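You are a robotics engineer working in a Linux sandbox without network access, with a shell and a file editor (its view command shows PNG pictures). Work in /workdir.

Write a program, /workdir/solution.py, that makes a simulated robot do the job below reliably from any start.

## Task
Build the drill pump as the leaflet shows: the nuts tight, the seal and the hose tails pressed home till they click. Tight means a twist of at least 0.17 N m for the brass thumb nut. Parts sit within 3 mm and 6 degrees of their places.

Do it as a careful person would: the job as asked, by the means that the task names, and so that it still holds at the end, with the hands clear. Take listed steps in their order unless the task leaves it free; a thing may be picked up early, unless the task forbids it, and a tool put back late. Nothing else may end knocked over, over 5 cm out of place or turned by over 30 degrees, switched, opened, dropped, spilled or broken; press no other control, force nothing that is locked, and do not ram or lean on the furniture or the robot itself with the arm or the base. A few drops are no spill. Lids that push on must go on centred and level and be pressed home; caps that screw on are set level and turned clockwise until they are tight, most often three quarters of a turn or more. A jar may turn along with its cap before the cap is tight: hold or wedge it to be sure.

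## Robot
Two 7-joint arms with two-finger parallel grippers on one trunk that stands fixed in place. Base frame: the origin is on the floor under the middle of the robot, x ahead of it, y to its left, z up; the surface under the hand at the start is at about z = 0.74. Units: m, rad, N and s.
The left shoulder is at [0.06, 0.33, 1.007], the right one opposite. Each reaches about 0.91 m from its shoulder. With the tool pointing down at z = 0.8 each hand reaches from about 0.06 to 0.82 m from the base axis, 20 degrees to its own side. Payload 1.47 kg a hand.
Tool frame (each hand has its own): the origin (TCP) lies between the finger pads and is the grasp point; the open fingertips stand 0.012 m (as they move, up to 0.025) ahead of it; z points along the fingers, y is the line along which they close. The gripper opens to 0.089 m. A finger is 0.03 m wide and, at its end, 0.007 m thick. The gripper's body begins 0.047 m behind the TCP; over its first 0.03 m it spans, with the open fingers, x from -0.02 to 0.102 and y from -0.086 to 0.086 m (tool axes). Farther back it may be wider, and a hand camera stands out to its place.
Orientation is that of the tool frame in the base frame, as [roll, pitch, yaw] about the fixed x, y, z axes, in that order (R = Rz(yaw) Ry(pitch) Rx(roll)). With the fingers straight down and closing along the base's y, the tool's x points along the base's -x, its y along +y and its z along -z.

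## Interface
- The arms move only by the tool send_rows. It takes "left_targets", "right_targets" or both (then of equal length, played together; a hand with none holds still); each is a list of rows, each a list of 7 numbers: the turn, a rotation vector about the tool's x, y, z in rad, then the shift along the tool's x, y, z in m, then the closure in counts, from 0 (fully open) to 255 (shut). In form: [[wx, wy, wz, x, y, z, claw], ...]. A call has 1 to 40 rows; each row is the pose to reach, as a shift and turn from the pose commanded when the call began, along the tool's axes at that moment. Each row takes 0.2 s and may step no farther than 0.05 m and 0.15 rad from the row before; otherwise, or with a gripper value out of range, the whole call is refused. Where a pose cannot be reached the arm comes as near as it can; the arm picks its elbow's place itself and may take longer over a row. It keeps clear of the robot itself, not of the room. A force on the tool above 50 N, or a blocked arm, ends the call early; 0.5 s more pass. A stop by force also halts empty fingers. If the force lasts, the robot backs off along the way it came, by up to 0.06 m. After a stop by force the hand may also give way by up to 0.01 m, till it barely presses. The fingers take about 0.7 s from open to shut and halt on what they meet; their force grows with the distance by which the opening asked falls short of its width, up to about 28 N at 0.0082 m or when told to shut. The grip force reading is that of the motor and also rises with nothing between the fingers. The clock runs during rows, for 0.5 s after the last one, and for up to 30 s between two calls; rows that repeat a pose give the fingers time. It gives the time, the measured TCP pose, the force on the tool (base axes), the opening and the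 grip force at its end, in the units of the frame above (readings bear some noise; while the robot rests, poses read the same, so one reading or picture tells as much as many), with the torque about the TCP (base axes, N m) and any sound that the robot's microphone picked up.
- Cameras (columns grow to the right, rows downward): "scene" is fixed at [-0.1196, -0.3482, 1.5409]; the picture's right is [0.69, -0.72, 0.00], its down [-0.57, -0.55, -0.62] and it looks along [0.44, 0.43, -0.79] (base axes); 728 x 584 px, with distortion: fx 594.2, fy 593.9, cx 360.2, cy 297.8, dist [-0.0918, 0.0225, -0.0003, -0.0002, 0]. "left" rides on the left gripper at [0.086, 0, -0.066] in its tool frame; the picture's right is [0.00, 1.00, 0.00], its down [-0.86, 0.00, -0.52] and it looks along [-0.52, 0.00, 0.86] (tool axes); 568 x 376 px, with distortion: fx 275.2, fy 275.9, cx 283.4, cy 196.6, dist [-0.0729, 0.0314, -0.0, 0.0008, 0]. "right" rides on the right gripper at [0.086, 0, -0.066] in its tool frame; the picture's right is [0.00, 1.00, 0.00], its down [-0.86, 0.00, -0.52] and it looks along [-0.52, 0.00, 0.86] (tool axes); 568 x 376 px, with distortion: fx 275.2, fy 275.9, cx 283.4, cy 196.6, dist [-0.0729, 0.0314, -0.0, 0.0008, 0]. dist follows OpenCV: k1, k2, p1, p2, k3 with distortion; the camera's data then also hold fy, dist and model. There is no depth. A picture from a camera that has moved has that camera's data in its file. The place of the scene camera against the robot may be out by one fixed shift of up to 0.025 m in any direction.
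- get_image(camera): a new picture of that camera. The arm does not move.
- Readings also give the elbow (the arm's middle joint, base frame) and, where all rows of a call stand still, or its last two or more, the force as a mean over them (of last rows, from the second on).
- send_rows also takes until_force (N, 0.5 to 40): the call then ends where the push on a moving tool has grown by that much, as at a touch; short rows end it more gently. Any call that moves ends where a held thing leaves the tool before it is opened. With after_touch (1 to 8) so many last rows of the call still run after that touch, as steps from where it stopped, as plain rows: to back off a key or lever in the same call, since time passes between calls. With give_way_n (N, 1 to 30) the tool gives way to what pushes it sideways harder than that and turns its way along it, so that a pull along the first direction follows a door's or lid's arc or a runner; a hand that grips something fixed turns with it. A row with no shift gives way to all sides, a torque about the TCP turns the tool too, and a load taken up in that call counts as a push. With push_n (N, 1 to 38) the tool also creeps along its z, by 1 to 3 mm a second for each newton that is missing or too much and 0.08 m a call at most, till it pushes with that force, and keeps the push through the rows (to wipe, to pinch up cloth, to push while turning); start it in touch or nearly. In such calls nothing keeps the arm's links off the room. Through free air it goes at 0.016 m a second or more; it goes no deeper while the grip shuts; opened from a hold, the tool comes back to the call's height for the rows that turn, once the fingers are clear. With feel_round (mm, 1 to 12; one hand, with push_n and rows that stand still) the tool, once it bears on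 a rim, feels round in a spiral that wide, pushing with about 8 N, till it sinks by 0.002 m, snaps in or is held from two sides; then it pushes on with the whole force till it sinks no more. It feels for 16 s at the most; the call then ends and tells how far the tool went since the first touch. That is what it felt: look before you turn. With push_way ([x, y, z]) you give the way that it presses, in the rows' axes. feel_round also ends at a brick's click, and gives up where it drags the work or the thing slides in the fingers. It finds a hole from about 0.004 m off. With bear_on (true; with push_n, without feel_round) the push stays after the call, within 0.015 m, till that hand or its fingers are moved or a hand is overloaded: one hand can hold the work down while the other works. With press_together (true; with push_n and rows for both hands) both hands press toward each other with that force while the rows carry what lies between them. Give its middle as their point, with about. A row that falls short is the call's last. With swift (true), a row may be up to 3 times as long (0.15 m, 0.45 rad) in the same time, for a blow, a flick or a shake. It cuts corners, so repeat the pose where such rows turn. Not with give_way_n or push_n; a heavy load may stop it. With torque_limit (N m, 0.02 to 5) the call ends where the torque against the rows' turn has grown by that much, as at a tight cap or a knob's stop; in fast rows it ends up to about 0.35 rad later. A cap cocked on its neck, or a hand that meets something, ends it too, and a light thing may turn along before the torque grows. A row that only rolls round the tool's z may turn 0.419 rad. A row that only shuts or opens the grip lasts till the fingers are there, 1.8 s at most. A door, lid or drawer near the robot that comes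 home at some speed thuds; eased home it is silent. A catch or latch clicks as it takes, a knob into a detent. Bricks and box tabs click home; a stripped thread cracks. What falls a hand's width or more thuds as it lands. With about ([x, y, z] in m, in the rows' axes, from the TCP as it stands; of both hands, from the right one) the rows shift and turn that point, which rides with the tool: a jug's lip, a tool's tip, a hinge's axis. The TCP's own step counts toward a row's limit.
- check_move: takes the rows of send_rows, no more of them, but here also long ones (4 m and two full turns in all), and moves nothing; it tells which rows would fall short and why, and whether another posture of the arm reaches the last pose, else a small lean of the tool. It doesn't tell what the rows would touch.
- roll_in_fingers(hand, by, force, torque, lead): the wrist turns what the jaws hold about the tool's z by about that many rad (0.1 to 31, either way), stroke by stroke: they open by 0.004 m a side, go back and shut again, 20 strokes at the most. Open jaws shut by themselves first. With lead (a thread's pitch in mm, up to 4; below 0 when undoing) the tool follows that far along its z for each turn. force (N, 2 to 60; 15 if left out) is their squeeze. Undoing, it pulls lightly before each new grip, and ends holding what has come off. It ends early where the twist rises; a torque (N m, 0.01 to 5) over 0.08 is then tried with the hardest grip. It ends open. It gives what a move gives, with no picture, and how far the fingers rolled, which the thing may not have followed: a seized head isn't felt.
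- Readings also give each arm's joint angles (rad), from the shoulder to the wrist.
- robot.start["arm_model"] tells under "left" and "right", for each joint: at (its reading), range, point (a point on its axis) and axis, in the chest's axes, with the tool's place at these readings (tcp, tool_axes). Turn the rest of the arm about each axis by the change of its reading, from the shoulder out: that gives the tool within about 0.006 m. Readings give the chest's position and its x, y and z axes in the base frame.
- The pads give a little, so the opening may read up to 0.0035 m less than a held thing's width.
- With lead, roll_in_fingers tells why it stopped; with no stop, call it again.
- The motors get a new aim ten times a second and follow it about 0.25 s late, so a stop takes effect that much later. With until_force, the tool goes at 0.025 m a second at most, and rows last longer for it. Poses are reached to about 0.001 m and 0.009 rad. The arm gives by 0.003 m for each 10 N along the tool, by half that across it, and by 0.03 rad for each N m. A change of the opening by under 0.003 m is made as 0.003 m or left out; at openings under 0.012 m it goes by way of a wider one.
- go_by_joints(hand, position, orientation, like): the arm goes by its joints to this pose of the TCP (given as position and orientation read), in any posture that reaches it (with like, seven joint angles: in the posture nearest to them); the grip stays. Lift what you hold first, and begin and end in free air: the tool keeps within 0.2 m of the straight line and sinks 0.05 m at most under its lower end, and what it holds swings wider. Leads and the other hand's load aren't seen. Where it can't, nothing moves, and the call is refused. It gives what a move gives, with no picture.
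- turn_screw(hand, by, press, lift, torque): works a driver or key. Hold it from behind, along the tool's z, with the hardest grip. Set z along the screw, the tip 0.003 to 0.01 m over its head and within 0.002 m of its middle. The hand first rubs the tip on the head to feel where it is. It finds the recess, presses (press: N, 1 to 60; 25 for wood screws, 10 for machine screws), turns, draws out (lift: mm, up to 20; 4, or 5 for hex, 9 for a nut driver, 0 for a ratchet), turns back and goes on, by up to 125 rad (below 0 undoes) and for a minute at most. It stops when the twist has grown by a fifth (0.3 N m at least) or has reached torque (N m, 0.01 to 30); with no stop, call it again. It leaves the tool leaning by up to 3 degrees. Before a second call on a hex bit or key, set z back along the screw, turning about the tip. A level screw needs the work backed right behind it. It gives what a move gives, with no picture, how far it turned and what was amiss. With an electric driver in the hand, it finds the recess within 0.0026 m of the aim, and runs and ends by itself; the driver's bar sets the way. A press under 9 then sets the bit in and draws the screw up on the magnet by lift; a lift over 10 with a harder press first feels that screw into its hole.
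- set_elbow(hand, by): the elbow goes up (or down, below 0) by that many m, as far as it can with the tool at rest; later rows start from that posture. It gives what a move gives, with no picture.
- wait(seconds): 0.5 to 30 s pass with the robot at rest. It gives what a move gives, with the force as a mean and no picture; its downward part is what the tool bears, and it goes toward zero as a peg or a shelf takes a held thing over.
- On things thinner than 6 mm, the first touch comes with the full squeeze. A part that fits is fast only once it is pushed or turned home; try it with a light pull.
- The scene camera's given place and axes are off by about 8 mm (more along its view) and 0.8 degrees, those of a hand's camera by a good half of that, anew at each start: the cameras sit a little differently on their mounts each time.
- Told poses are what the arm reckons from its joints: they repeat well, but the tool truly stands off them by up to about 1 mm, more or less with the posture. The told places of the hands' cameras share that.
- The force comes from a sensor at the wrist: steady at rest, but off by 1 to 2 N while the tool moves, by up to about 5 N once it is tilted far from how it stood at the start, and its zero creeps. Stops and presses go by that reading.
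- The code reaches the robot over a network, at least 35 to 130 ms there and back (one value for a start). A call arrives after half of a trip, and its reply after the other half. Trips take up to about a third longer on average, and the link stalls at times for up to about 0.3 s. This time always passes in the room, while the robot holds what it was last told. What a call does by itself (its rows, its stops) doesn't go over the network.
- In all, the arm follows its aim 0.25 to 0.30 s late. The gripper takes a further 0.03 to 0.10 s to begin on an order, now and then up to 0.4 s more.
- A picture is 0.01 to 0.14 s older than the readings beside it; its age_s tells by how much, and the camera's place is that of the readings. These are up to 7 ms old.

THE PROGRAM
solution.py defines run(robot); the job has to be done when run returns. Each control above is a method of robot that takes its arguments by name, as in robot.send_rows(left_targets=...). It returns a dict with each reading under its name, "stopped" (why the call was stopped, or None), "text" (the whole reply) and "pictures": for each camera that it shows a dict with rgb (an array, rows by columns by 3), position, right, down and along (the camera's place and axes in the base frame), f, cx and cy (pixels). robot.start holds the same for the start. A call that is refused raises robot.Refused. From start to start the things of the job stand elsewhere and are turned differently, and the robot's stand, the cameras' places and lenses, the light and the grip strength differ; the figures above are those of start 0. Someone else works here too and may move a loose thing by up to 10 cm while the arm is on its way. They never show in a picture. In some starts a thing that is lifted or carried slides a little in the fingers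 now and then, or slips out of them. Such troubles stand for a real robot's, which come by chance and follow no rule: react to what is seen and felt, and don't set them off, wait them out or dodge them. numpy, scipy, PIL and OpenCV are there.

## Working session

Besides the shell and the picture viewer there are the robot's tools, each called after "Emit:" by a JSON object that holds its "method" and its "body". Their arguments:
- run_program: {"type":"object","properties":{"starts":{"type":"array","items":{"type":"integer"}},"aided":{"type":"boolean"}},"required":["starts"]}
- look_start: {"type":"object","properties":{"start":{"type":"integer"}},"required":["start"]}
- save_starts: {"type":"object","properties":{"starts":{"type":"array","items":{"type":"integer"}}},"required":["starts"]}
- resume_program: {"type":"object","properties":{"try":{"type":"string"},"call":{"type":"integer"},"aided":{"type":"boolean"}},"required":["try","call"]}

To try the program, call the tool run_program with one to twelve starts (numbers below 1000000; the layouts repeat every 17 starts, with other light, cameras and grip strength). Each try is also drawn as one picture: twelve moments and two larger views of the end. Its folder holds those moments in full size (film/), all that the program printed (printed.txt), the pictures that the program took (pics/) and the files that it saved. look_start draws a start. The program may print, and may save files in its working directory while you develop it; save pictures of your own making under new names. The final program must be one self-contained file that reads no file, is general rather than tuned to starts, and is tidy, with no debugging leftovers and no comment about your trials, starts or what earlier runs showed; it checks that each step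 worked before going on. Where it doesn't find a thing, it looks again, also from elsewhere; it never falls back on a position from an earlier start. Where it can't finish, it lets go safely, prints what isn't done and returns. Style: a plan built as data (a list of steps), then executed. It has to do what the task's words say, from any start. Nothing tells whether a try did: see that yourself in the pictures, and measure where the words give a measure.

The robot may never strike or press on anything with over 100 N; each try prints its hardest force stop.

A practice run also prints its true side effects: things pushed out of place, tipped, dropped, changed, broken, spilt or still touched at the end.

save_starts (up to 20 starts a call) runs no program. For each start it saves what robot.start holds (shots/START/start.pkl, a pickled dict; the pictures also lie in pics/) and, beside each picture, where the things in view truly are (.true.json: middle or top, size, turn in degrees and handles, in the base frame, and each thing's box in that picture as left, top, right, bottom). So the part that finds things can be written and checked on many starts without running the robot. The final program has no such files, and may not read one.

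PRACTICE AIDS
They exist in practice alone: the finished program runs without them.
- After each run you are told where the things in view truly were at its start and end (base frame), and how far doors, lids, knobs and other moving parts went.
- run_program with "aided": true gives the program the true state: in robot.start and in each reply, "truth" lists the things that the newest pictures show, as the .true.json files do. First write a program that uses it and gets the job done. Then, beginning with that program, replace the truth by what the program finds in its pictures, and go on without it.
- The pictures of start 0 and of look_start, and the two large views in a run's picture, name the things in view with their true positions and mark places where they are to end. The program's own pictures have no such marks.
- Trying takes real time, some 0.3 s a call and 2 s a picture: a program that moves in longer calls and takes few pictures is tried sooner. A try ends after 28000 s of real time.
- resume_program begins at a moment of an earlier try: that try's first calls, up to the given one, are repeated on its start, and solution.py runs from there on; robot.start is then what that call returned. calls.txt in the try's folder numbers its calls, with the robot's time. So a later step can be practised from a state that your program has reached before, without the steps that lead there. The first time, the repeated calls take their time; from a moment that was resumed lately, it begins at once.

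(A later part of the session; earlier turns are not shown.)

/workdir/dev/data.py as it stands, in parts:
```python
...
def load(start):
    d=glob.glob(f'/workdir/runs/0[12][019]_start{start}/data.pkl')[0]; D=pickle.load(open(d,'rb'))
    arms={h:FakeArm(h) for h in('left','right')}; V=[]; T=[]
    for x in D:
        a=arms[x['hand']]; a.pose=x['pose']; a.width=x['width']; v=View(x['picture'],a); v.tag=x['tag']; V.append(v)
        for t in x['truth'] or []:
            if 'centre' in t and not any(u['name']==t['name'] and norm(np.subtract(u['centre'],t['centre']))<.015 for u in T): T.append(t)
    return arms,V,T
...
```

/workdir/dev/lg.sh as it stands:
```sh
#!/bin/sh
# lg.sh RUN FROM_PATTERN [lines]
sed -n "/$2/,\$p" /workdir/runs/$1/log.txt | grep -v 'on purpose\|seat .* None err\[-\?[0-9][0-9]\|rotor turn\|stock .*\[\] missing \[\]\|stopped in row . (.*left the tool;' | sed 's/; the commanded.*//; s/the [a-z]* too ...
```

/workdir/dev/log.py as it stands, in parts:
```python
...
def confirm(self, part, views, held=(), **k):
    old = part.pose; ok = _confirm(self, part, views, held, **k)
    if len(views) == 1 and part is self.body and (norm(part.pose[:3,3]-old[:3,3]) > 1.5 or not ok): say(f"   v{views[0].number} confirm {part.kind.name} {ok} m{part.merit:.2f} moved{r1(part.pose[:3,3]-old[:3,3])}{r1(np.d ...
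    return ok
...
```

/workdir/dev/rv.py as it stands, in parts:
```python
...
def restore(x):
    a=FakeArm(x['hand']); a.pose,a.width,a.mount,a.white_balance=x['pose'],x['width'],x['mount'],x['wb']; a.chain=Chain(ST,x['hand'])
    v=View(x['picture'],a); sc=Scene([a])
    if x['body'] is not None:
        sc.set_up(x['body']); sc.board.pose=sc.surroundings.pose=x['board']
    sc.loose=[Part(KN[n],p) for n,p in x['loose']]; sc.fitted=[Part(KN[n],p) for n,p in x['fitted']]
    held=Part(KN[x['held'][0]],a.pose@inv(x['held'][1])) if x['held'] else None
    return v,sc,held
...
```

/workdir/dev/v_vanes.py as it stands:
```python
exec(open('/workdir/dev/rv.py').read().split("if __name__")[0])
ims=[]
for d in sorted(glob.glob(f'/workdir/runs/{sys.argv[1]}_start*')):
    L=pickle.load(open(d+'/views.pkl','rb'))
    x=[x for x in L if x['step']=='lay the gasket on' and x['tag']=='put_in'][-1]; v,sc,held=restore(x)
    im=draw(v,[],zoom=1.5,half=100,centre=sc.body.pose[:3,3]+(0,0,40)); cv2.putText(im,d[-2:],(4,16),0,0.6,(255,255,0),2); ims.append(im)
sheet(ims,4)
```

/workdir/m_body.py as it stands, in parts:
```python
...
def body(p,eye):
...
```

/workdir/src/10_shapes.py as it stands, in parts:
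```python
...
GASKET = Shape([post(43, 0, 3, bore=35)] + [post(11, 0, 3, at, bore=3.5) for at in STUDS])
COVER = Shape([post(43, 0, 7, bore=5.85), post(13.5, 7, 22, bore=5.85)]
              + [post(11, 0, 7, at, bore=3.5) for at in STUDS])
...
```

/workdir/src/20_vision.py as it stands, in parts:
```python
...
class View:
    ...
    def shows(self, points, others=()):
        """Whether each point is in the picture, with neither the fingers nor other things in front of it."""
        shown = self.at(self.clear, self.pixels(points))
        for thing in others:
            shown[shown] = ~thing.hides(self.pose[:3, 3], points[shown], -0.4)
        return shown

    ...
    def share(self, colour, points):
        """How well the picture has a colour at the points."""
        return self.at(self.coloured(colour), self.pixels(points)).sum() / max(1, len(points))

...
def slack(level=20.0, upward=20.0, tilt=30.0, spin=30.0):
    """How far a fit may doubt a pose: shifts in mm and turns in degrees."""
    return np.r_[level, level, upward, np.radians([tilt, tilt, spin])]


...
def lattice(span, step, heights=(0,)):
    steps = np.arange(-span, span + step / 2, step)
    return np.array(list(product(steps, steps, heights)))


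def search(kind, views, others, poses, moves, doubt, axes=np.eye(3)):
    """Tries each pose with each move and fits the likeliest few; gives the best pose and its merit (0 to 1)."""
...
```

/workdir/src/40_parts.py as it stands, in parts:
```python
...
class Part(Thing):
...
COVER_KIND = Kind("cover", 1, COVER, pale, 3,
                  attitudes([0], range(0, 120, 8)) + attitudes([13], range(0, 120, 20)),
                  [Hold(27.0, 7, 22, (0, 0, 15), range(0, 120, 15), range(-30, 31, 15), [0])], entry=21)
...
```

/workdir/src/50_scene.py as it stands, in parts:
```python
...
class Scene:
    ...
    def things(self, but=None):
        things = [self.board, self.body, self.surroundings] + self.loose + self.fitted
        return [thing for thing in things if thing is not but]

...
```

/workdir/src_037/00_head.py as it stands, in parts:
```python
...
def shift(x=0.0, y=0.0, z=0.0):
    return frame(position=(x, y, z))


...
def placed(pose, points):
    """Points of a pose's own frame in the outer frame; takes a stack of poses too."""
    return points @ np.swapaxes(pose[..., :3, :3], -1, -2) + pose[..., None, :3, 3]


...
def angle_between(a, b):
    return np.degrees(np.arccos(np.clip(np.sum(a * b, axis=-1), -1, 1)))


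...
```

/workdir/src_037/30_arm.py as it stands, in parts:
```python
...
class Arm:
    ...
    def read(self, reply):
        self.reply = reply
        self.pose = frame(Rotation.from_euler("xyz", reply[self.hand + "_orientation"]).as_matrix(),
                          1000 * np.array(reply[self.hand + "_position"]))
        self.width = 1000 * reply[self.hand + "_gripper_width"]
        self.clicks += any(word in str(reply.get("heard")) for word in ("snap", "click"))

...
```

Emit:
{"method": "run_program", "body": {"starts": [97,98,99,100,101,102,103,104,105,106,107,108]}}

```text
start 97: the program ran to its end; ended at 1321 s after 467 calls; force stops 0; side effects: none; picture: runs/040_start97/film.png
truly, at the start (base frame, m): pump rotor middle [0.471, 0.209, 0.791], turned 71.0 degrees; pump vane middle [0.39, 0.22, 0.764], turned 0.0 degrees; pump vane middle [0.39, 0.175, 0.764], turned 0.0 degrees; pump vane middle [0.39, 0.13, 0.764], turned 0.0 degrees; pump vane middle [0.39, 0.085, 0.764], turned 0.0 degrees; pump gasket middle [0.577, -0.235, 0.763], turned -90.0 degrees; pump cover middle [0.654, 0.187, 0.764], turned 110.0 degrees; brass thumb nut middle [0.362, -0.085, 0.761], turned -45.0 degrees; brass thumb nut middle [0.328, -0.194, 0.761], turned -122.0 degrees; brass thumb nut middle [0.387, -0.147, 0.761], turned 178.0 degrees; shaft seal middle [0.411, 0.043, 0.758], turned -5.0 degrees; hose tail middle [0.395, -0.23, 0.764], turned -154.0 degrees; hose tail middle [0.308, -0.297, 0.754], turned -149.0 degrees; pump body middle [0.526, -0.03, 0.784], turned -90.0 degrees; blue work t-shirt middle [0.549, 0.407, 0.79], its own corners (two of the hem, then the upper outer ends) [[0.506, 0.308, 0.746], [0.524, 0.34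, 0.745], [0.589, 0.31, 0.774], [0.574, 0.31, 0.748]], the middle of its top edge [0.57, 0.466, 0.822], 12% lying open; pump parts board middle [0.49, -0.03, 0.753], turned -90.0 degrees
truly, at the end (base frame, m): pump rotor middle [0.527, -0.022, 0.798], turned 2.0 degrees; pump gasket middle [0.534, -0.023, 0.794], turned -88.0 degrees; pump cover middle [0.523, -0.029, 0.806], turned 153.0 degrees; brass thumb nut middle [0.505, -0.063, 0.811], turned -98.0 degrees; brass thumb nut middle [0.573, -0.021, 0.811], turned 100.0 degrees; brass thumb nut middle [0.503, 0.016, 0.811], turned -100.0 degrees; shaft seal middle [0.527, -0.023, 0.816], turned -172.0 degrees; hose tail middle [0.524, 0.053, 0.806], turned -28.0 degrees; hose tail middle [0.529, -0.099, 0.806], turned -85.0 degrees
set the seal on the shaft: the pump body is not where it was
set hose tail 1 into its port: the right arm did not get through: stopped in row 7 (right hand): the held thing left the tool; the commanded pose is now the measured one
The pump is built.
real 1885

start 98: the program ran to its end; ended at 1119 s after 385 calls; force stops 0; side effects: none; picture: runs/040_start98/film.png
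truly, at the start (base frame, m): pump rotor middle [0.544, 0.237, 0.791], turned 136.0 degrees; pump vane middle [0.39, 0.32, 0.764], turned 0.0 degrees; pump vane middle [0.39, 0.275, 0.764], turned 0.0 degrees; pump vane middle [0.39, 0.23, 0.764], turned 0.0 degrees; pump vane middle [0.39, 0.185, 0.764], turned 0.0 degrees; pump gasket middle [0.577, -0.135, 0.763], turned -90.0 degrees; pump cover middle [0.658, 0.179, 0.763], turned 171.0 degrees; brass thumb nut middle [0.365, 0.121, 0.761], turned 143.0 degrees; brass thumb nut middle [0.396, -0.063, 0.761], turned 5.0 degrees; brass thumb nut middle [0.416, 0.035, 0.761], turned -60.0 degrees; shaft seal middle [0.328, 0.272, 0.758], turned 93.0 degrees; hose tail middle [0.358, 0.073, 0.764], turned 43.0 degrees; hose tail middle [0.491, -0.13, 0.764], turned 53.0 degrees; earplug box middle [0.475, -0.315, 0.791], turned -98.0 degrees; chalk reel middle [0.595, -0.316, 0.794], turned -78.0 degrees; pump body middle [0.526, 0.07, 0.784], turned -90.0 degrees
truly, at the end (base frame, m): pump rotor middle [0.523, 0.07, 0.798], turned -179.0 degrees; pump gasket middle [0.52, 0.075, 0.794], turned 31.0 degrees; pump cover middle [0.519, 0.076, 0.806], turned 31.0 degrees; brass thumb nut middle [0.501, 0.03, 0.811], turned -158.0 degrees; brass thumb nut middle [0.569, 0.07, 0.811], turned 14.0 degrees; brass thumb nut middle [0.5, 0.109, 0.811], turned -65.0 degrees; shaft seal middle [0.523, 0.069, 0.816], turned 68.0 degrees; hose tail middle [0.522, 0.146, 0.806], turned 88.0 degrees; hose tail middle [0.524, -0.006, 0.806], turned -105.0 degrees
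The pump is built.
real 1788

start 99: the program ran to its end; ended at 1133 s after 405 calls; force stops 0; side effects: none; picture: runs/040_start99/film.png
truly, at the start (base frame, m): pump rotor middle [0.425, 0.22, 0.796], turned -90.0 degrees; pump vane middle [0.34, 0.32, 0.764], turned 0.0 degrees; pump vane middle [0.34, 0.275, 0.764], turned 0.0 degrees; pump vane middle [0.34, 0.23, 0.764], turned 0.0 degrees; pump vane middle [0.34, 0.185, 0.764], turned 0.0 degrees; pump gasket middle [0.527, -0.135, 0.763], turned -90.0 degrees; pump cover middle [0.572, 0.32, 0.763], turned -169.0 degrees; brass thumb nut middle [0.279, -0.029, 0.761], turned 3.0 degrees; brass thumb nut middle [0.289, 0.067, 0.761], turned -161.0 degrees; brass thumb nut middle [0.352, 0.04, 0.761], turned 118.0 degrees; shaft seal middle [0.28, 0.232, 0.758], turned -165.0 degrees; hose tail middle [0.313, -0.174, 0.764], turned 146.0 degrees; hose tail middle [0.579, 0.073, 0.764], turned 113.0 degrees; blue work t-shirt middle [0.499, 0.506, 0.79], its own corners (two of the hem, then the upper outer ends) [[0.456, 0.408, 0.746], [0.475, 0.44, 0.745], [0.539, 0.41, 0.774], [0.524, 0.41, 0.748]], the middle of its top edge [0.52, 0.565, 0.822], 12% lying open; grey laundry tub middle [0.505, 0.51, 0.782], turned -90.0 degrees; pump body middle [0.476, 0.07, 0.784], turned -90.0 degrees
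truly, at the end (base frame, m): pump rotor middle [0.471, 0.072, 0.798], turned 1.0 degrees; pump gasket middle [0.477, 0.071, 0.794], turned -89.0 degrees; pump cover middle [0.477, 0.071, 0.806], turned -89.0 degrees; brass thumb nut middle [0.517, 0.072, 0.811], turned -32.0 degrees; brass thumb nut middle [0.448, 0.031, 0.811], turned 177.0 degrees; brass thumb nut middle [0.447, 0.111, 0.811], turned 110.0 degrees; shaft seal middle [0.47, 0.071, 0.816], turned 108.0 degrees; hose tail middle [0.469, 0.148, 0.806], turned 179.0 degrees; hose tail middle [0.472, -0.004, 0.806], turned -29.0 degrees
The pump is built.
real 1771

start 100: the program ran to its end; ended at 1269 s after 447 calls; force stops 0; side effects: none; picture: runs/040_start100/film.png
truly, at the start (base frame, m): pump rotor middle [0.581, -0.131, 0.782], turned 13.0 degrees; pump vane middle [0.29, 0.22, 0.764], turned 0.0 degrees; pump vane middle [0.29, 0.175, 0.764], turned 0.0 degrees; pump vane middle [0.29, 0.13, 0.764], turned 0.0 degrees; pump vane middle [0.29, 0.085, 0.764], turned 0.0 degrees; pump gasket middle [0.477, -0.235, 0.763], turned -90.0 degrees; pump cover middle [0.506, 0.145, 0.763], turned 76.0 degrees; brass thumb nut middle [0.255, -0.051, 0.761], turned 151.0 degrees; brass thumb nut middle [0.53, 0.006, 0.761], turned 7.0 degrees; brass thumb nut middle [0.228, -0.18, 0.761], turned -63.0 degrees; shaft seal middle [0.387, 0.245, 0.758], turned 100.0 degrees; hose tail middle [0.528, -0.043, 0.764], turned 35.0 degrees; hose tail middle [0.316, -0.029, 0.764], turned 65.0 degrees; pump body middle [0.426, -0.03, 0.784], turned -90.0 degrees; pump parts board middle [0.39, -0.03, 0.753], turned -90.0 degrees; earplug box middle [0.375, -0.415,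 0.791], turned -98.0 degrees
truly, at the end (base frame, m): pump rotor middle [0.423, -0.031, 0.798], turned 176.0 degrees; pump gasket middle [0.43, -0.031, 0.794], turned -91.0 degrees; pump cover middle [0.419, -0.036, 0.806], turned 149.0 degrees; brass thumb nut middle [0.4, -0.07, 0.811], turned 89.0 degrees; brass thumb nut middle [0.469, -0.031, 0.811], turned 10.0 degrees; brass thumb nut middle [0.4, 0.009, 0.811], turned -104.0 degrees; shaft seal middle [0.422, -0.03, 0.816], turned 83.0 degrees; hose tail middle [0.424, 0.045, 0.806], turned 56.0 degrees; hose tail middle [0.422, -0.107, 0.806], turned 169.0 degrees
set the cover on: the right arm did not get through: stopped in row 22 (right hand): the held thing left the tool; the commanded pose is now the measured one
The pump is built.
real 1985

start 101: the program ran to its end; ended at 1239 s after 419 calls; force stops 0; side effects: none; picture: runs/040_start101/film.png
truly, at the start (base frame, m): pump rotor middle [0.431, 0.023, 0.791], turned -152.0 degrees; pump vane middle [0.44, 0.22, 0.764], turned 0.0 degrees; pump vane middle [0.44, 0.175, 0.764], turned 0.0 degrees; pump vane middle [0.44, 0.13, 0.764], turned 0.0 degrees; pump vane middle [0.44, 0.085, 0.764], turned 0.0 degrees; pump gasket middle [0.627, -0.235, 0.763], turned -90.0 degrees; pump cover middle [0.656, 0.178, 0.763], turned -136.0 degrees; brass thumb nut middle [0.694, -0.08, 0.761], turned -40.0 degrees; brass thumb nut middle [0.444, -0.053, 0.761], turned 85.0 degrees; brass thumb nut middle [0.381, -0.048, 0.761], turned 14.0 degrees; shaft seal middle [0.684, 0.062, 0.758], turned 117.0 degrees; hose tail middle [0.481, -0.16, 0.764], turned 47.0 degrees; hose tail middle [0.68, 0.001, 0.764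], turned -28.0 degrees; pump body middle [0.576, -0.03, 0.784], turned -90.0 degrees; pump parts board middle [0.54, -0.03, 0.753], turned -90.0 degrees; earplug box middle [0.525, -0.415, 0.791], turned -98.0 degrees
truly, at the end (base frame, m): pump rotor middle [0.576, -0.03, 0.798], turned -179.0 degrees; pump gasket middle [0.582, -0.03, 0.794], turned -89.0 degrees; pump cover middle [0.572, -0.036, 0.806], turned 151.0 degrees; brass thumb nut middle [0.553, -0.069, 0.811], turned -11.0 degrees; brass thumb nut middle [0.552, 0.01, 0.811], turned -20.0 degrees; brass thumb nut middle [0.622, -0.029, 0.811], turned 126.0 degrees; shaft seal middle [0.575, -0.029, 0.816], turned -166.0 degrees; hose tail middle [0.577, -0.105, 0.806], turned 106.0 degrees; hose tail middle [0.575, 0.047, 0.806], turned -107.0 degrees
The pump is built.
real 2090

start 102: the program ran to its end; ended at 1534 s after 567 calls; force stops 0; side effects: none; picture: runs/040_start102/film.png
truly, at the start (base frame, m): pump rotor middle [0.277, -0.025, 0.791], turned 117.0 degrees; pump vane middle [0.29, 0.27, 0.764], turned 0.0 degrees; pump vane middle [0.29, 0.225, 0.764], turned 0.0 degrees; pump vane middle [0.29, 0.18, 0.764], turned 0.0 degrees; pump vane middle [0.29, 0.135, 0.764], turned 0.0 degrees; pump gasket middle [0.477, -0.185, 0.763], turned -90.0 degrees; pump cover middle [0.541, 0.209, 0.763], turned 65.0 degrees; brass thumb nut middle [0.54, -0.031, 0.761], turned 85.0 degrees; brass thumb nut middle [0.581, 0.014, 0.751], turned 97.0 degrees; brass thumb nut middle [0.209, -0.246, 0.751], turned 98.0 degrees; shaft seal middle [0.554, 0.09, 0.758], turned 69.0 degrees; hose tail middle [0.541, -0.075, 0.764], turned 17.0 degrees;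 hose tail middle [0.298, -0.172, 0.764], turned -110.0 degrees; pump body middle [0.426, 0.02, 0.784], turned -90.0 degrees; pump parts board middle [0.39, 0.02, 0.753], turned -90.0 degrees; chalk reel middle [0.495, -0.366, 0.794], turned -78.0 degrees
truly, at the end (base frame, m): pump rotor middle [0.428, 0.019, 0.798], turned 88.0 degrees; pump gasket middle [0.434, 0.018, 0.794], turned -92.0 degrees; pump cover middle [0.424, 0.013, 0.806], turned 149.0 degrees; brass thumb nut middle [0.473, 0.017, 0.811], turned 77.0 degrees; brass thumb nut middle [0.405, 0.059, 0.811], turned -39.0 degrees; brass thumb nut middle [0.403, -0.021, 0.811], turned -18.0 degrees; shaft seal middle [0.428, 0.019, 0.816], turned -68.0 degrees; hose tail middle [0.429, 0.094, 0.806], turned 123.0 degrees; hose tail middle [0.426, -0.057, 0.806], turned 162.0 degrees
set nut 1 on its stud: the right arm did not get through: stopped in row 13 (right hand): the held thing left the tool; the commanded pose is now the measured one
set hose tail 1 into its port: the left arm did not get through: stopped in row 5 (left hand): the held thing left the tool; the commanded pose is now the measured one
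The pump is built.
real 2310

start 103: the program ran to its end; ended at 1346 s after 480 calls; force stops 0; side effects: none; picture: runs/040_start103/film.png
truly, at the start (base frame, m): pump rotor middle [0.302, 0.107, 0.779], turned 17.0 degrees; pump vane middle [0.39, 0.32, 0.764], turned 0.0 degrees; pump vane middle [0.39, 0.275, 0.764], turned 0.0 degrees; pump vane middle [0.39, 0.23, 0.764], turned 0.0 degrees; pump vane middle [0.39, 0.185, 0.764], turned 0.0 degrees; pump gasket middle [0.577, -0.135, 0.763], turned -90.0 degrees; pump cover middle [0.625, 0.253, 0.763], turned -88.0 degrees; brass thumb nut middle [0.406, -0.169, 0.761], turned -110.0 degrees; brass thumb nut middle [0.67, -0.054, 0.751], turned 92.0 degrees; brass thumb nut middle [0.31, -0.157, 0.751], turned 87.0 degrees; shaft seal middle [0.664, 0.147, 0.754], turned -168.0 degrees; hose tail middle [0.334, -0.13, 0.764], turned -76.0 degrees; hose tail middle [0.304, -0.085, 0.752], turned -144.0 degrees; pump body middle [0.526, 0.07, 0.784], turned -90.0 degrees; earplug box middle [0.475, -0.315, 0.791], turned -98.0 degrees; chalk reel middle [0.595, -0.316, 0.794], turned -78.0 degrees
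truly, at the end (base frame, m): pump rotor middle [0.525, 0.07, 0.798], turned 89.0 degrees; pump gasket middle [0.522, 0.076, 0.794], turned 30.0 degrees; pump cover middle [0.533, 0.069, 0.806], turned -90.0 degrees; brass thumb nut middle [0.571, 0.07, 0.811], turned -45.0 degrees; brass thumb nut middle [0.502, 0.11, 0.811], turned -78.0 degrees; brass thumb nut middle [0.502, 0.03, 0.811], turned -131.0 degrees; shaft seal middle [0.526, 0.069, 0.816], turned -107.0 degrees; hose tail middle [0.525, 0.146, 0.806], turned 137.0 degrees; hose tail middle [0.525, -0.006, 0.806], turned -82.0 degrees
The pump is built.
real 1889

start 104: the program ran to its end; ended at 1486 s after 567 calls; force stops 0; side effects: none; picture: runs/040_start104/film.png
truly, at the start (base frame, m): pump rotor middle [0.439, 0.344, 0.791], turned 119.0 degrees; pump vane middle [0.29, 0.32, 0.764], turned 0.0 degrees; pump vane middle [0.29, 0.275, 0.764], turned 0.0 degrees; pump vane middle [0.29, 0.23, 0.764], turned 0.0 degrees; pump vane middle [0.29, 0.185, 0.764], turned 0.0 degrees; pump gasket middle [0.477, -0.135, 0.763], turned -90.0 degrees; pump cover middle [0.507, 0.231, 0.763], turned -94.0 degrees; brass thumb nut middle [0.208, -0.137, 0.751], turned -91.0 degrees; brass thumb nut middle [0.252, 0.135, 0.761], turned -30.0 degrees; brass thumb nut middle [0.247, 0.01, 0.761], turned -37.0 degrees; shaft seal middle [0.338, 0.334, 0.758], turned -77.0 degrees; hose tail middle [0.321, -0.192, 0.764], turned 75.0 degrees; hose tail middle [0.408, -0.055, 0.764], turned -99.0 degrees; pump body middle [0.426, 0.07, 0.784], turned -90.0 degrees; drill pump leaflet middle [0.808, 0.056, 0.873], turned -84.0 degrees; pump parts board middle [0.39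, 0.07, 0.753], turned -90.0 degrees
truly, at the end (base frame, m): pump rotor middle [0.427, 0.069, 0.798], turned 90.0 degrees; pump gasket middle [0.434, 0.069, 0.794], turned -90.0 degrees; pump cover middle [0.423, 0.076, 0.806], turned 30.0 degrees; brass thumb nut middle [0.403, 0.029, 0.811], turned 118.0 degrees; brass thumb nut middle [0.473, 0.069, 0.811], turned -77.0 degrees; brass thumb nut middle [0.404, 0.109, 0.811], turned -134.0 degrees; shaft seal middle [0.427, 0.07, 0.816], turned 99.0 degrees; hose tail middle [0.426, -0.007, 0.806], turned -107.0 degrees; hose tail middle [0.427, 0.145, 0.806], turned -105.0 degrees
slide vane 4 into its slot: the right arm did not get through: stopped in row 4 (right hand): the held thing left the tool; the commanded pose is now the measured one
slide vane 4 into its slot: the right arm did not get through: stopped in row 9 (right hand): the held thing left the tool; the commanded pose is now the measured one
The pump is built.
real 2035

start 105: the program ran to its end; ended at 1230 s after 447 calls; force stops 0; side effects: none; picture: runs/040_start105/film.png
truly, at the start (base frame, m): pump rotor middle [0.332, 0.133, 0.791], turned 8.0 degrees; pump vane middle [0.39, 0.17, 0.764], turned 0.0 degrees; pump vane middle [0.39, 0.125, 0.764], turned 0.0 degrees; pump vane middle [0.39, 0.08, 0.764], turned 0.0 degrees; pump vane middle [0.39, 0.035, 0.764], turned 0.0 degrees; pump gasket middle [0.577, -0.285, 0.763], turned -90.0 degrees; pump cover middle [0.632, 0.128, 0.763], turned 130.0 degrees; brass thumb nut middle [0.613, -0.05, 0.761], turned 114.0 degrees; brass thumb nut middle [0.327, -0.24, 0.761], turned -120.0 degrees; brass thumb nut middle [0.327, -0.305, 0.761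], turned -3.0 degrees; shaft seal middle [0.449, 0.202, 0.758], turned -30.0 degrees; hose tail middle [0.388, -0.085, 0.765], turned -22.0 degrees; hose tail middle [0.717, -0.243, 0.752], turned 14.0 degrees; pump body middle [0.526, -0.08, 0.784], turned -90.0 degrees; pump parts board middle [0.49, -0.08, 0.753], turned -90.0 degrees; blue work t-shirt middle [0.549, 0.356, 0.79], its own corners (two of the hem, then the upper outer ends) [[0.506, 0.258, 0.746], [0.525, 0.29, 0.745], [0.589, 0.26, 0.774], [0.574, 0.26, 0.748]], the middle of its top edge [0.57, 0.415, 0.822], 12% lying open
truly, at the end (base frame, m): pump rotor middle [0.524, -0.082, 0.798], turned -88.0 degrees; pump gasket middle [0.531, -0.083, 0.794], turned -91.0 degrees; pump cover middle [0.521, -0.076, 0.806], turned 30.0 degrees; brass thumb nut middle [0.57, -0.083, 0.811], turned 159.0 degrees; brass thumb nut middle [0.501, -0.043, 0.811], turned -177.0 degrees; brass thumb nut middle [0.501, -0.122, 0.811], turned -3.0 degrees; shaft seal middle [0.524, -0.082, 0.816], turned 92.0 degrees; hose tail middle [0.524, -0.007, 0.806], turned 43.0 degrees; hose tail middle [0.524, -0.159, 0.806], turned 125.0 degrees
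set hose tail 1 into its port: the left arm did not get through: stopped in row 5 (left hand): the held thing left the tool; the commanded pose is now the measured one
The pump is built.
real 1958

start 106: the program ran to its end; ended at 1141 s after 388 calls; force stops 0; side effects: none; picture: runs/040_start106/film.png
truly, at the start (base frame, m): pump rotor middle [0.532, 0.072, 0.791], turned -107.0 degrees; pump vane middle [0.29, 0.32, 0.764], turned 0.0 degrees; pump vane middle [0.29, 0.275, 0.764], turned 0.0 degrees; pump vane middle [0.29, 0.23, 0.764], turned 0.0 degrees; pump vane middle [0.29, 0.185, 0.764], turned 0.0 degrees; pump gasket middle [0.477, -0.135, 0.763], turned -90.0 degrees; pump cover middle [0.512, 0.269, 0.763], turned -105.0 degrees; brass thumb nut middle [0.554, -0.032, 0.761], turned 151.0 degrees; brass thumb nut middle [0.295, 0.089, 0.761], turned 75.0 degrees; brass thumb nut middle [0.209, -0.157, 0.751], turned 89.0 degrees; shaft seal middle [0.356, 0.354, 0.758], turned -142.0 degrees; hose tail middle [0.321, -0.039, 0.764], turned 87.0 degrees; hose tail middle [0.385, -0.108, 0.764], turned 36.0 degrees; pump body middle [0.426, 0.07, 0.784], turned -90.0 degrees; chalk reel middle [0.495, -0.316, 0.794], turned -78.0 degrees; pump parts board middle [0.39, 0.07, 0.753], turned -90.0 degrees
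truly, at the end (base frame, m): pump rotor middle [0.426, 0.072, 0.798], turned -90.0 degrees; pump gasket middle [0.434, 0.072, 0.794], turned -90.0 degrees; pump cover middle [0.422, 0.065, 0.806], turned 150.0 degrees; brass thumb nut middle [0.472, 0.071, 0.811], turned 154.0 degrees; brass thumb nut middle [0.404, 0.111, 0.811], turned -117.0 degrees; brass thumb nut middle [0.403, 0.031, 0.811], turned -44.0 degrees; shaft seal middle [0.426, 0.071, 0.816], turned -98.0 degrees; hose tail middle [0.426, -0.005, 0.806], turned -32.0 degrees; hose tail middle [0.427, 0.147, 0.806], turned 16.0 degrees
The pump is built.
real 1807

start 107: the program ran to its end; ended at 1260 s after 440 calls; force stops 0; side effects: none; picture: runs/040_start107/film.png
truly, at the start (base frame, m): pump rotor middle [0.37, 0.167, 0.791], turned -170.0 degrees; pump vane middle [0.29, 0.22, 0.764], turned 0.0 degrees; pump vane middle [0.29, 0.175, 0.764], turned 0.0 degrees; pump vane middle [0.29, 0.13, 0.764], turned 0.0 degrees; pump vane middle [0.29, 0.085, 0.764], turned 0.0 degrees; pump gasket middle [0.477, -0.235, 0.763], turned -90.0 degrees; pump cover middle [0.541, 0.2, 0.763], turned -123.0 degrees; brass thumb nut middle [0.549, -0.076, 0.761], turned -44.0 degrees; brass thumb nut middle [0.272, 0.015, 0.761], turned -105.0 degrees; brass thumb nut middle [0.278, -0.029, 0.761], turned -63.0 degrees; shaft seal middle [0.531, 0.022, 0.758], turned 141.0 degrees; hose tail middle [0.546, -0.136, 0.764], turned 117.0 degrees; hose tail middle [0.28, -0.14, 0.764], turned 47.0 degrees; pump body middle [0.426, -0.03, 0.784], turned -90.0 degrees; pump parts board middle [0.39, -0.03, 0.753], turned -90.0 degrees; blue work t-shirt middle [0.449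, 0.406, 0.79], its own corners (two of the hem, then the upper outer ends) [[0.406, 0.308, 0.746], [0.425, 0.34, 0.745], [0.489, 0.31, 0.774], [0.474, 0.31, 0.748]], the middle of its top edge [0.47, 0.465, 0.822], 12% lying open
truly, at the end (base frame, m): pump rotor middle [0.427, -0.031, 0.798], turned -90.0 degrees; pump gasket middle [0.422, -0.025, 0.794], turned 31.0 degrees; pump cover middle [0.423, -0.038, 0.806], turned 152.0 degrees; brass thumb nut middle [0.473, -0.031, 0.811], turned 12.0 degrees; brass thumb nut middle [0.404, -0.071, 0.811], turned -154.0 degrees; brass thumb nut middle [0.403, 0.008, 0.811], turned -75.0 degrees; shaft seal middle [0.427, -0.031, 0.816], turned 139.0 degrees; hose tail middle [0.428, -0.107, 0.806], turned 5.0 degrees; hose tail middle [0.426, 0.045, 0.806], turned 60.0 degrees; black thumb nut middle [0.42, 0.915, 0.749], turned 90.0 degrees
slide vane 4 into its slot: the right arm did not get through: stopped in row 9 (right hand): the held thing left the tool; the commanded pose is now the measured one
The pump is built.
real 2027

start 108: the program ran to its end; ended at 1451 s after 571 calls; force stops 0; side effects: none; picture: runs/040_start108/film.png
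truly, at the start (base frame, m): pump rotor middle [0.328, 0.183, 0.791], turned 9.0 degrees; pump vane middle [0.39, 0.27, 0.764], turned 0.0 degrees; pump vane middle [0.39, 0.225, 0.764], turned 0.0 degrees; pump vane middle [0.39, 0.18, 0.764], turned 0.0 degrees; pump vane middle [0.39, 0.135, 0.764], turned 0.0 degrees; pump gasket middle [0.577, -0.185, 0.763], turned -90.0 degrees; pump cover middle [0.595, 0.262, 0.763], turned 143.0 degrees; brass thumb nut middle [0.651, -0.025, 0.761], turned 55.0 degrees; brass thumb nut middle [0.348, -0.22, 0.761], turned -90.0 degrees; brass thumb nut middle [0.384, -0.006, 0.761], turned 31.0 degrees; shaft seal middle [0.466, 0.295, 0.758], turned 163.0 degrees; hose tail middle [0.419, -0.076, 0.764], turned 1.0 degrees; hose tail middle [0.358, -0.068, 0.764], turned -116.0 degrees; pump body middle [0.526, 0.02, 0.784], turned -90.0 degrees; pump parts board middle [0.49, 0.02, 0.753], turned -90.0 degrees; earplug box middle [0.475, -0.365, 0.791], turned -98.0 degrees
truly, at the end (base frame, m): pump rotor middle [0.522, 0.019, 0.798], turned -88.0 degrees; pump gasket middle [0.519, 0.025, 0.794], turned 31.0 degrees; pump cover middle [0.529, 0.019, 0.806], turned -89.0 degrees; brass thumb nut middle [0.498, 0.058, 0.811], turned 93.0 degrees; brass thumb nut middle [0.5, -0.021, 0.811], turned -171.0 degrees; brass thumb nut middle [0.568, 0.02, 0.811], turned -74.0 degrees; shaft seal middle [0.522, 0.019, 0.816], turned -152.0 degrees; hose tail middle [0.524, -0.057, 0.806], turned -168.0 degrees; hose tail middle [0.52, 0.095, 0.806], turned 47.0 degrees
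slide vane 3 into its slot: the right arm did not get through: stopped in row 8 (right hand): the held thing left the tool; the commanded pose is now the measured one
set the cover on: the cover is not down in its seat
set nut 1 on its stud: the thumb nut is not where it was
set nut 1 on its stud: the left arm did not get through: stopped in row 6 (left hand): the held thing left the tool; the commanded pose is now the measured one
set nut 1 on its stud: the right arm did not get through: stopped in row 5 (right hand): the held thing left the tool; the commanded pose is now the measured one
The pump is built.
real 2046
```

```bash
cd /workdir && OMP_NUM_THREADS=1 python dev/v_vanes.py 040; sh dev/lg.sh 040_start97 'tighten nut 3' 40; echo ------; sh dev/lg.sh 040_start108 'set the cover' 60; for d in runs/040_*; do echo $d $(grep -c 'pick ' $d/log.txt) $(grep -c feel_3 $d/log.txt) $(grep -c NOWAY $d/log.txt) $(grep -c NOREACH $d/log.txt); done
```

```text
== tighten nut 3 (t744, real 1090, v46)
v46 seat thumb nut 0.0 
t810 l by31 at [501, -70, 837] w35.8 fingers rolled: 18.151
t878 l by31 at [501, -71, 835] w35.5 fingers rolled: 18.85
t900 l by31 at [501, -71, 836] w35.8 fingers rolled: 0.96 stopped: the twist at the wrist rose to the torque asked for
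v47 seat thumb nut -6.2 
== set the seal on the shaft (t902, real 1350, v48)
pick seal left cost4.0 final=True part [411, 43, 752] tilt0.0 yaw0.0 tooltilt 0>0
v48 close seal True m0.66 moved[-0, 0, -0][0, -0, 1] 
v49 grip m0.59  
t937 l until4 at [525, -30, 853] w34.9 FORCE
t948 l push_8 feel_3 at [527, -23, 837] w34.9 went: [0.003, 0.0072, -0.0003]
v50 grip m0.51  
let go at [527, -24, 810] tilt0.1 yaw-164.5 w34.9
v51 confirm pump body False m0.32 moved[0, 0, 0][-0, 0, 0] 
TROUBLE in put_in the pump body is not where it was w41.9
v52 seat seal 0.0 
== press the seal home (t994, real 1470, v62)
t1018 r until26 at [527, -22, 847] w15.7 heard: snap FORCE
== set hose tail 1 into its port (t1019, real 1498, v63)
pick hose tail right cost12.3 final=False part [387, -252, 769] tilt101.7 yaw-114.1 tooltilt 12>0
v63 side hose tail True m0.75 moved[-0, -0, -0][0, -0, -0] 
v64 close hose tail True m0.62 moved[0, 0, 0][-0, 0, -0] 
let go at [398, -166, 830] tilt95.6 yaw-116.4 w0.0
v65 seat hose tail None 
pick hose tail right cost7.8 final=True part [393, -208, 764] tilt90.1 yaw-99.2 tooltilt 60>30
v75 side hose tail True m0.71 moved[-0, 0, -0][0, 0, -0] 
v76 close hose tail True m0.70 moved[0, 0, 0][-0, 0, 0] 
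v77 grip m0.59  
t1160 r until4 at [511, 64, 846] w13.1 FORCE
let go at [523, 54, 786] tilt0.2 yaw-43.1 w13.1
== press hose tail 1 home (t1164, real 1661, v79)
t1183 r until26 at [526, 53, 854] w0.0 heard: snap FORCE
== set hose tail 2 into its port (t1184, real 1687, v80)
pick hose tail left cost13.2 final=False part [328, -303, 760] tilt106.0 yaw-0.9 tooltilt 1>15
v80 side hose tail True m0.68 moved[-0, 1, -0][-0, 0, -0] 
v81 close hose tail True m0.60 moved[0, -0, 0][-1, -0, 1] 
v82 grip m0.47  
t1251 l until3 at [379, -18, 784] w13.1 FORCE
let go at [407, -46, 765] tilt90.1 yaw43.6 w13.1
------
== set the cover on (t336, real 469, v40)
pick cover left cost3.3 final=True part [599, 268, 752] tilt0.0 yaw-6.7 tooltilt 0>0
v40 close cover True m0.69 moved[0, -1, -0][-0, 0, 0] 
v41 grip m0.40  
let go at [525, 19, 797] tilt0.2 yaw119.9 w27.5
v42 seat cover None 
TROUBLE in put_in the cover is not down in its seat w35.3
v43 seat cover 0.0 
== set nut 1 on its stud (t406, real 549, v53)
pick thumb nut right cost2.5 final=True part [652, -25, 752] tilt0.0 yaw148.9 tooltilt 0>0
v53 close thumb nut False m0.35 moved[0, 0, 0][0, -0, -0] 
TROUBLE in line_up the thumb nut is not where it was w32.3
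v54 seat thumb nut None 
pick thumb nut left cost2.4 final=True part [349, -220, 752] tilt0.0 yaw-31.7 tooltilt 0>0
v64 close thumb nut True m0.66 moved[-1, 0, 0][-0, -0, -1] 
let go at [348, -220, 783] tilt0.0 yaw-32.7 w0.0
v65 seat thumb nut None 
pick thumb nut right cost2.5 final=True part [651, -24, 752] tilt0.0 yaw-179.9 tooltilt 0>0
v75 close thumb nut True m0.70 moved[-0, -0, -0][0, 0, -1] 
let go at [651, -24, 783] tilt0.1 yaw179.1 w0.0
v76 seat thumb nut None 
pick thumb nut left cost2.6 final=True part [383, -6, 752] tilt0.0 yaw-1.0 tooltilt 0>0
v86 close thumb nut True m0.68 moved[0, -0, -0][0, 0, -0] 
v87 grip m0.39  
t619 l until4 at [571, 19, 840] w22.9 FORCE
let go at [571, 19, 809] tilt0.1 yaw-90.1 w22.9
v88 seat thumb nut 0.0 
== tighten nut 1 (t622, real 751, v89)
v89 seat thumb nut 0.0 
t695 l by31 at [572, 20, 838] w35.9 fingers rolled: 20.769
t780 l by31 at [572, 20, 836] w35.9 fingers rolled: 17.418 stopped: the twist at the wrist rose to the torque asked for
v90 confirm pump body True m0.80 moved[1, 0, 0][0, -0, 0] 
v90 seat thumb nut -6.3 
== set nut 2 on its stud (t782, real 1026, v91)
pick thumb nut left cost2.9 final=True part [650, -24, 752] tilt0.0 yaw0.0 tooltilt 0>0
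v91 close thumb nut True m0.64 moved[0, -1, 0][-0, 0, 1] 
v92 grip m0.33  
t808 l until4 at [502, 60, 840] w23.1 FORCE
let go at [502, 59, 809] tilt0.4 yaw76.1 w23.1
v93 seat thumb nut 0.0 
== tighten nut 2 (t810, real 1066, v94)
v94 seat thumb nut 0.0 
t880 l by31 at [501, 59, 836] w35.7 fingers rolled: 20.944
t955 l by31 at [500, 58, 833] w35.3 fingers rolled: 16.982 stopped: the twist at the wrist rose to the torque asked for
v95 seat thumb nut -5.9 
== set nut 3 on its stud (t957, real 1330, v96)
pick thumb nut right cost8.0 final=True part [342, -213, 764] tilt90.5 yaw-37.7 tooltilt 46>45
v96 side thumb nut True m0.75 moved[-0, 0, -0][-0, -0, 0] 
v97 close thumb nut True m0.66 moved[-0, 0, 0][-0, -0, 1] 
v98 grip m0.69  
t996 r until4 at [503, -40, 839] w23.9 FORCE
t1014 r push_8 feel_3 at [499, -40, 829] w23.9 went: [-0.0039, 0.0009, -0.0038]
v99 grip m0.67 slid[-1, 0, -4][-0, -5, 0] 
let go at [499, -21, 810] tilt5.9 yaw89.5 w23.9
v100 confirm pump body True m0.73 moved[-2, -0, -0][0, 0, -0] 
v100 seat thumb nut 0.0 
== tighten nut 3 (t1018, real 1424, v101)
v101 seat thumb nut 0.0 
t1091 r by31 at [499, -21, 837] w35.9 fingers rolled: 18.675
t1151 r by31 at [500, -21, 835] w35.9 fingers rolled: 15.708
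runs/040_start100 19 1 0 0
runs/040_start101 19 0 0 0
runs/040_start102 21 3 0 0
runs/040_start103 18 0 0 0
runs/040_start104 25 0 4 0
runs/040_start105 18 0 0 0
runs/040_start106 15 1 1 0
runs/040_start107 17 0 0 0
runs/040_start108 22 1 0 0
runs/040_start97 15 1 0 0
runs/040_start98 15 0 0 0
runs/040_start99 16 0 0 0
```

View /workdir/v/a.png

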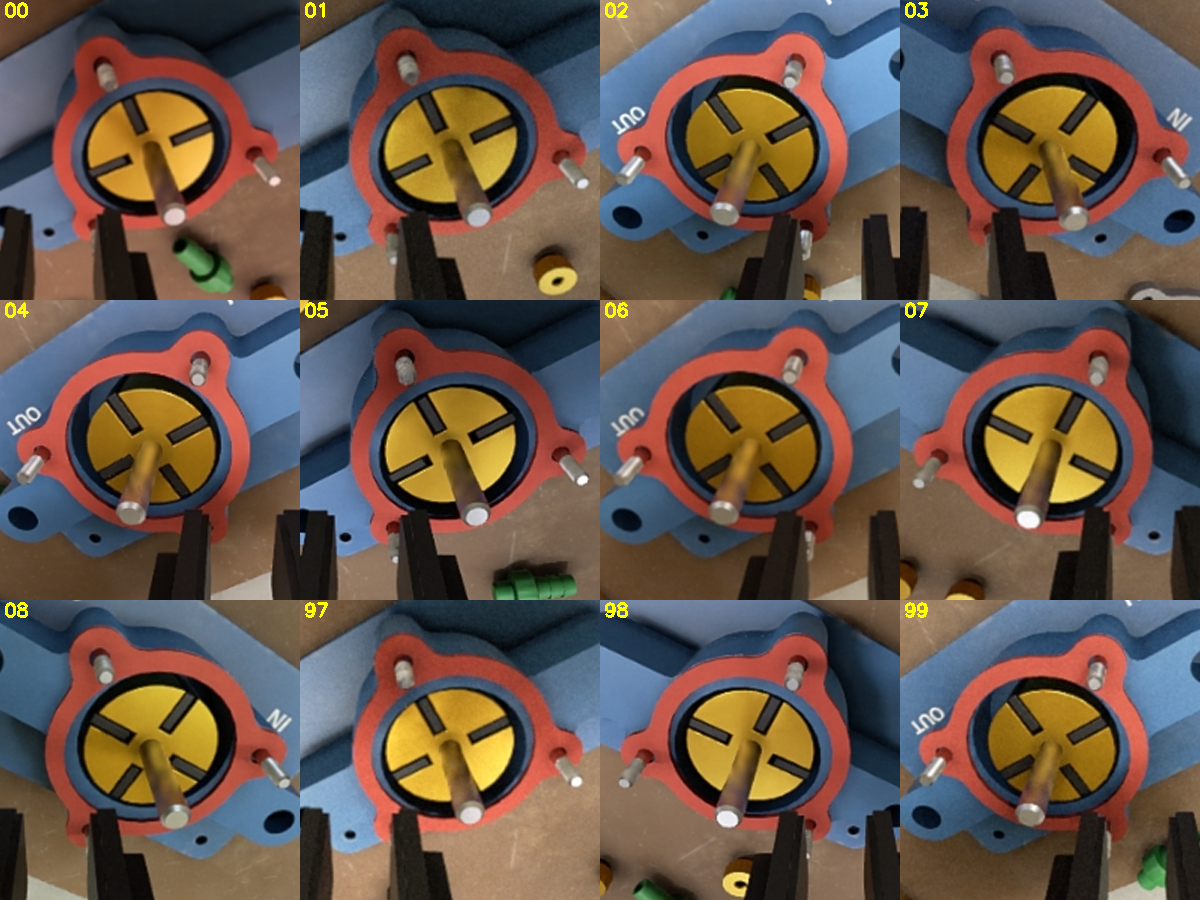

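View /workdir/runs/040_start97/film.png

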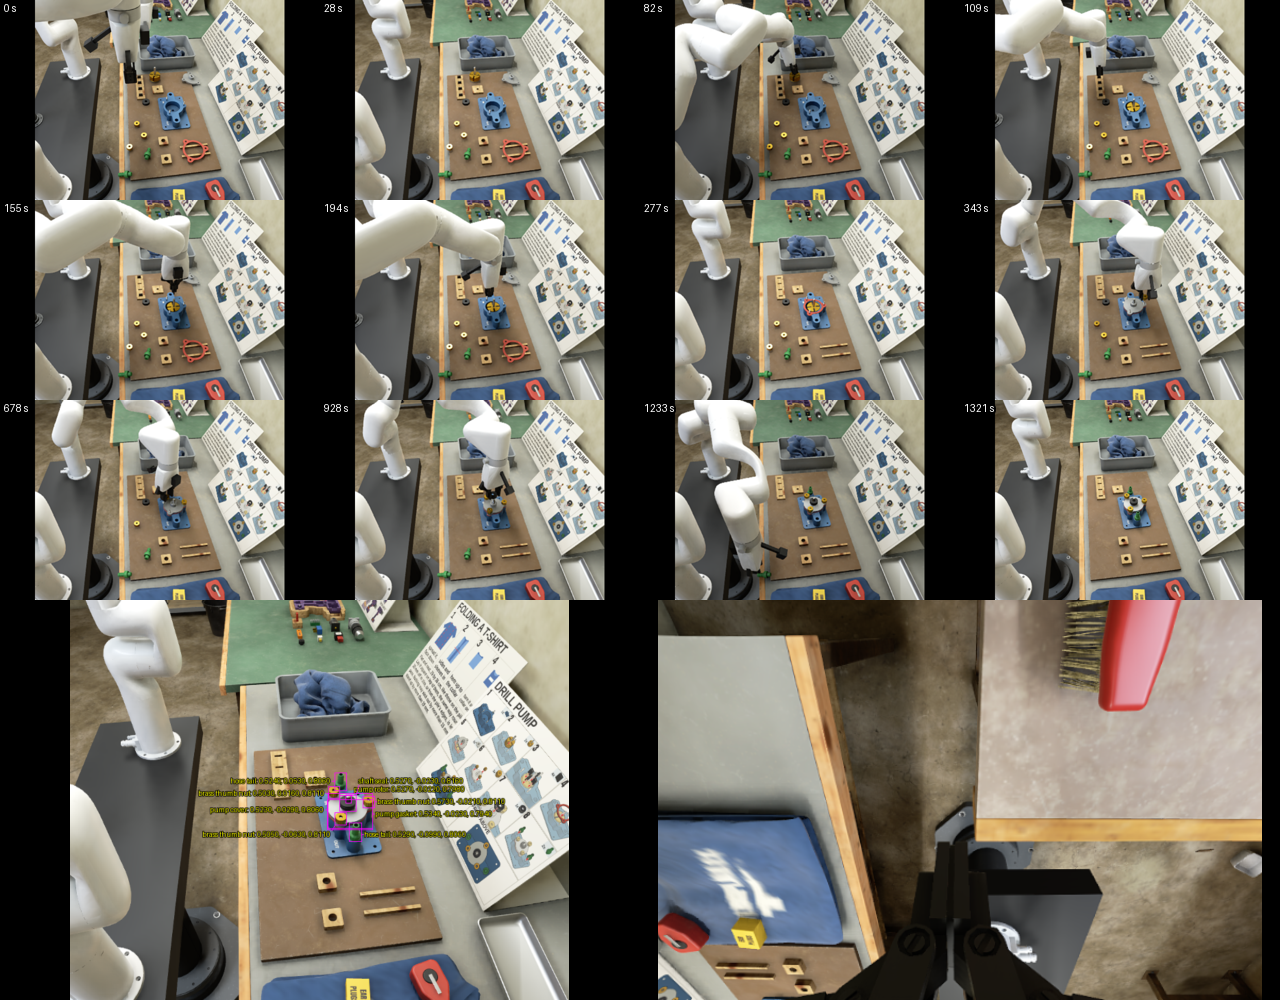

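```bash
cd /workdir && cat dev/rv.py; cat dev/t_cov.py; ls runs/040_start97 runs/040_start97/film; tail -5 runs/040_start97/printed.txt
```

```text
# replay of logged views
exec(open('/workdir/dev/data.py').read())
KN={k.name:k for k in KINDS}
def logged(run):
    return pickle.load(open(glob.glob(f'/workdir/runs/{run}/views.pkl')[0],'rb'))
def restore(x):
    a=FakeArm(x['hand']); a.pose,a.width,a.mount,a.white_balance=x['pose'],x['width'],x['mount'],x['wb']; a.chain=Chain(ST,x['hand'])
    v=View(x['picture'],a); sc=Scene([a])
    if x['body'] is not None:
        sc.set_up(x['body']); sc.board.pose=sc.surroundings.pose=x['board']
    sc.loose=[Part(KN[n],p) for n,p in x['loose']]; sc.fitted=[Part(KN[n],p) for n,p in x['fitted']]
    held=Part(KN[x['held'][0]],a.pose@inv(x['held'][1])) if x['held'] else None
    return v,sc,held
if __name__=='__main__' and sys.argv[0].endswith('rv.py'):
    L=logged(sys.argv[1]); ims=[]; mode=os.environ.get('M','')
    for n in sys.argv[2:]:
        x=L[int(n)]; v,sc,held=restore(x)
        th=[] if 'n' in mode else [t for t in [sc.body,held]+sc.fitted+sc.loose if t]
        z=float(os.environ.get('Z',0))
        im=draw(v,th,zoom=z,half=int(200/z),centre=placed(x['pose'],np.array([[0,0,float(os.environ.get('D',55))]]))[0]) if z else draw(v,th)
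        cv2.putText(im,n,(4,16),0,0.6,(255,255,0),2); ims.append(im)
    sheet(ims,min(len(ims),3 if z else 2))
exec(open('/workdir/dev/rv.py').read().split("if __name__")[0])
R={True:[],False:[]}
for d in sorted(sum((glob.glob(f'/workdir/runs/{r}_start*') for r in sys.argv[1:]),[])):
    L=pickle.load(open(d+'/views.pkl','rb'))
    for k,x in enumerate(L):
        if x['step']=='set the cover on' and x['tag'] in('look_again','put_in') and not x['held']:
            v,sc,_=restore(x); seat=sc.body.pose@shift(z=43); T=[t for t in x['truth'] if 'cover' in t['name']]
            if not T or v.shows(placed(seat,GASKET.core)).mean()<0.5: continue
            true=bool(norm(1000*np.array(T[0]['centre'])[:2]-seat[:2,3])<13 and T[0]['tilt']<3 and T[0]['centre'][2]<0.808)
            R[true].append((round(float(v.share(red,placed(shift(z=-1.5)@seat,GASKET.core))),2),d[-2:],k))
print(len(R[True]),sorted(R[True])[-5:]); print(len(R[False]),sorted(R[False])[:8])
runs/040_start97:
calls.txt
film
film.png
log.txt
pics
printed.txt
solution.py
views.pkl

runs/040_start97/film:
00_0s.png
01_28s.png
02_82s.png
03_109s.png
04_155s.png
05_194s.png
06_277s.png
07_343s.png
08_678s.png
09_928s.png
10_1233s.png
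11_1321s.png
set the seal on the shaft: the pump body is not where it was
set hose tail 1 into its port: the right arm did not get through: stopped in row 7 (right hand): the held thing left the tool; the commanded pose is now the measured one
The pump is built.
real 1885
```

```bash
cd /workdir && cat > dev/t_cov2.py <<'E'
exec(open('/workdir/dev/rv.py').read().split("if __name__")[0])
out=[]
for d in sorted(sum((glob.glob(f'/workdir/runs/{r}_start*') for r in sys.argv[1:]),[])):
    L=pickle.load(open(d+'/views.pkl','rb'))
    for k,x in enumerate(L):
        if x['step']=='set the cover on' and x['tag'] in('put_in',) and not x['held']:
            v,sc,_=restore(x); seat=sc.body.pose@shift(z=43)
            sc.confirm(sc.body,[v],[Part(COVER_KIND,seat)]); seat=sc.body.pose@shift(z=43)
            pose,merit=search(COVER_KIND,[v],sc.things(),[seat],lattice(0,1,np.arange(-2,29)),slack(0.4,2,2,1))
            core=placed(pose,COVER.core); hue=v.share(pale,core[v.shows(core,sc.things())])
            print(d[-12:],k,'red',round(float(v.share(red,placed(shift(z=-1.5)@seat,GASKET.core))),2),'merit',round(float(merit),2),'hue',round(float(hue),2),'h',round(float(pose[2,3]-seat[2,3]),1),'tilt',round(float(angle_between(pose[:3,2],Z)),1))
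E
OMP_NUM_THREADS=1 python dev/t_cov2.py 040 037; Z=2 D=60 M=n python dev/rv.py 040_start108 41 42 53
```

```text
/037_start69 33 red 0.0 merit 0.66 hue 0.58 h 0.3 tilt 0.5
/037_start70 64 red 0.0 merit 0.61 hue 0.57 h 0.0 tilt 0.4
/037_start71 31 red 0.0 merit 0.57 hue 0.53 h 0.1 tilt 0.1
/037_start72 31 red 0.0 merit 0.66 hue 0.72 h 0.8 tilt 1.2
/037_start73 85 red 0.0 merit 0.43 hue 0.24 h 0.3 tilt 0.1
/037_start74 32 red 0.0 merit 0.68 hue 0.68 h -0.1 tilt 0.5
/037_start75 43 red 0.0 merit 0.6 hue 0.58 h 0.6 tilt 0.3
/037_start76 42 red 0.0 merit 0.59 hue 0.43 h 0.3 tilt 0.8
/037_start77 32 red 0.0 merit 0.75 hue 0.67 h -0.3 tilt 0.7
/037_start78 31 red 0.0 merit 0.68 hue 0.69 h 0.7 tilt 0.7
/037_start79 60 red 0.0 merit 0.57 hue 0.41 h 0.1 tilt 0.2
/037_start80 33 red 0.0 merit 0.71 hue 0.73 h 0.3 tilt 0.5
040_start100 44 red 0.0 merit 0.7 hue 0.72 h -0.1 tilt 0.8
040_start101 31 red 0.0 merit 0.66 hue 0.59 h 0.5 tilt 0.4
040_start102 31 red 0.0 merit 0.72 hue 0.62 h 0.3 tilt 0.4
040_start103 32 red 0.0 merit 0.68 hue 0.65 h -0.0 tilt 0.3
040_start104 65 red 0.0 merit 0.64 hue 0.51 h -0.1 tilt 0.3
040_start105 31 red 0.0 merit 0.69 hue 0.58 h 0.5 tilt 0.7
040_start106 31 red 0.0 merit 0.62 hue 0.62 h 0.6 tilt 0.4
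040_start107 43 red 0.0 merit 0.6 hue 0.52 h -0.2 tilt 0.7
040_start108 42 red 0.0 merit 0.33 hue 0.12 h 0.0 tilt 0.3
/040_start97 32 red 0.0 merit 0.69 hue 0.7 h 0.1 tilt 0.5
/040_start98 32 red 0.0 merit 0.76 hue 0.72 h -0.1 tilt 0.4
/040_start99 31 red 0.0 merit 0.58 hue 0.63 h 0.3 tilt 0.4
```

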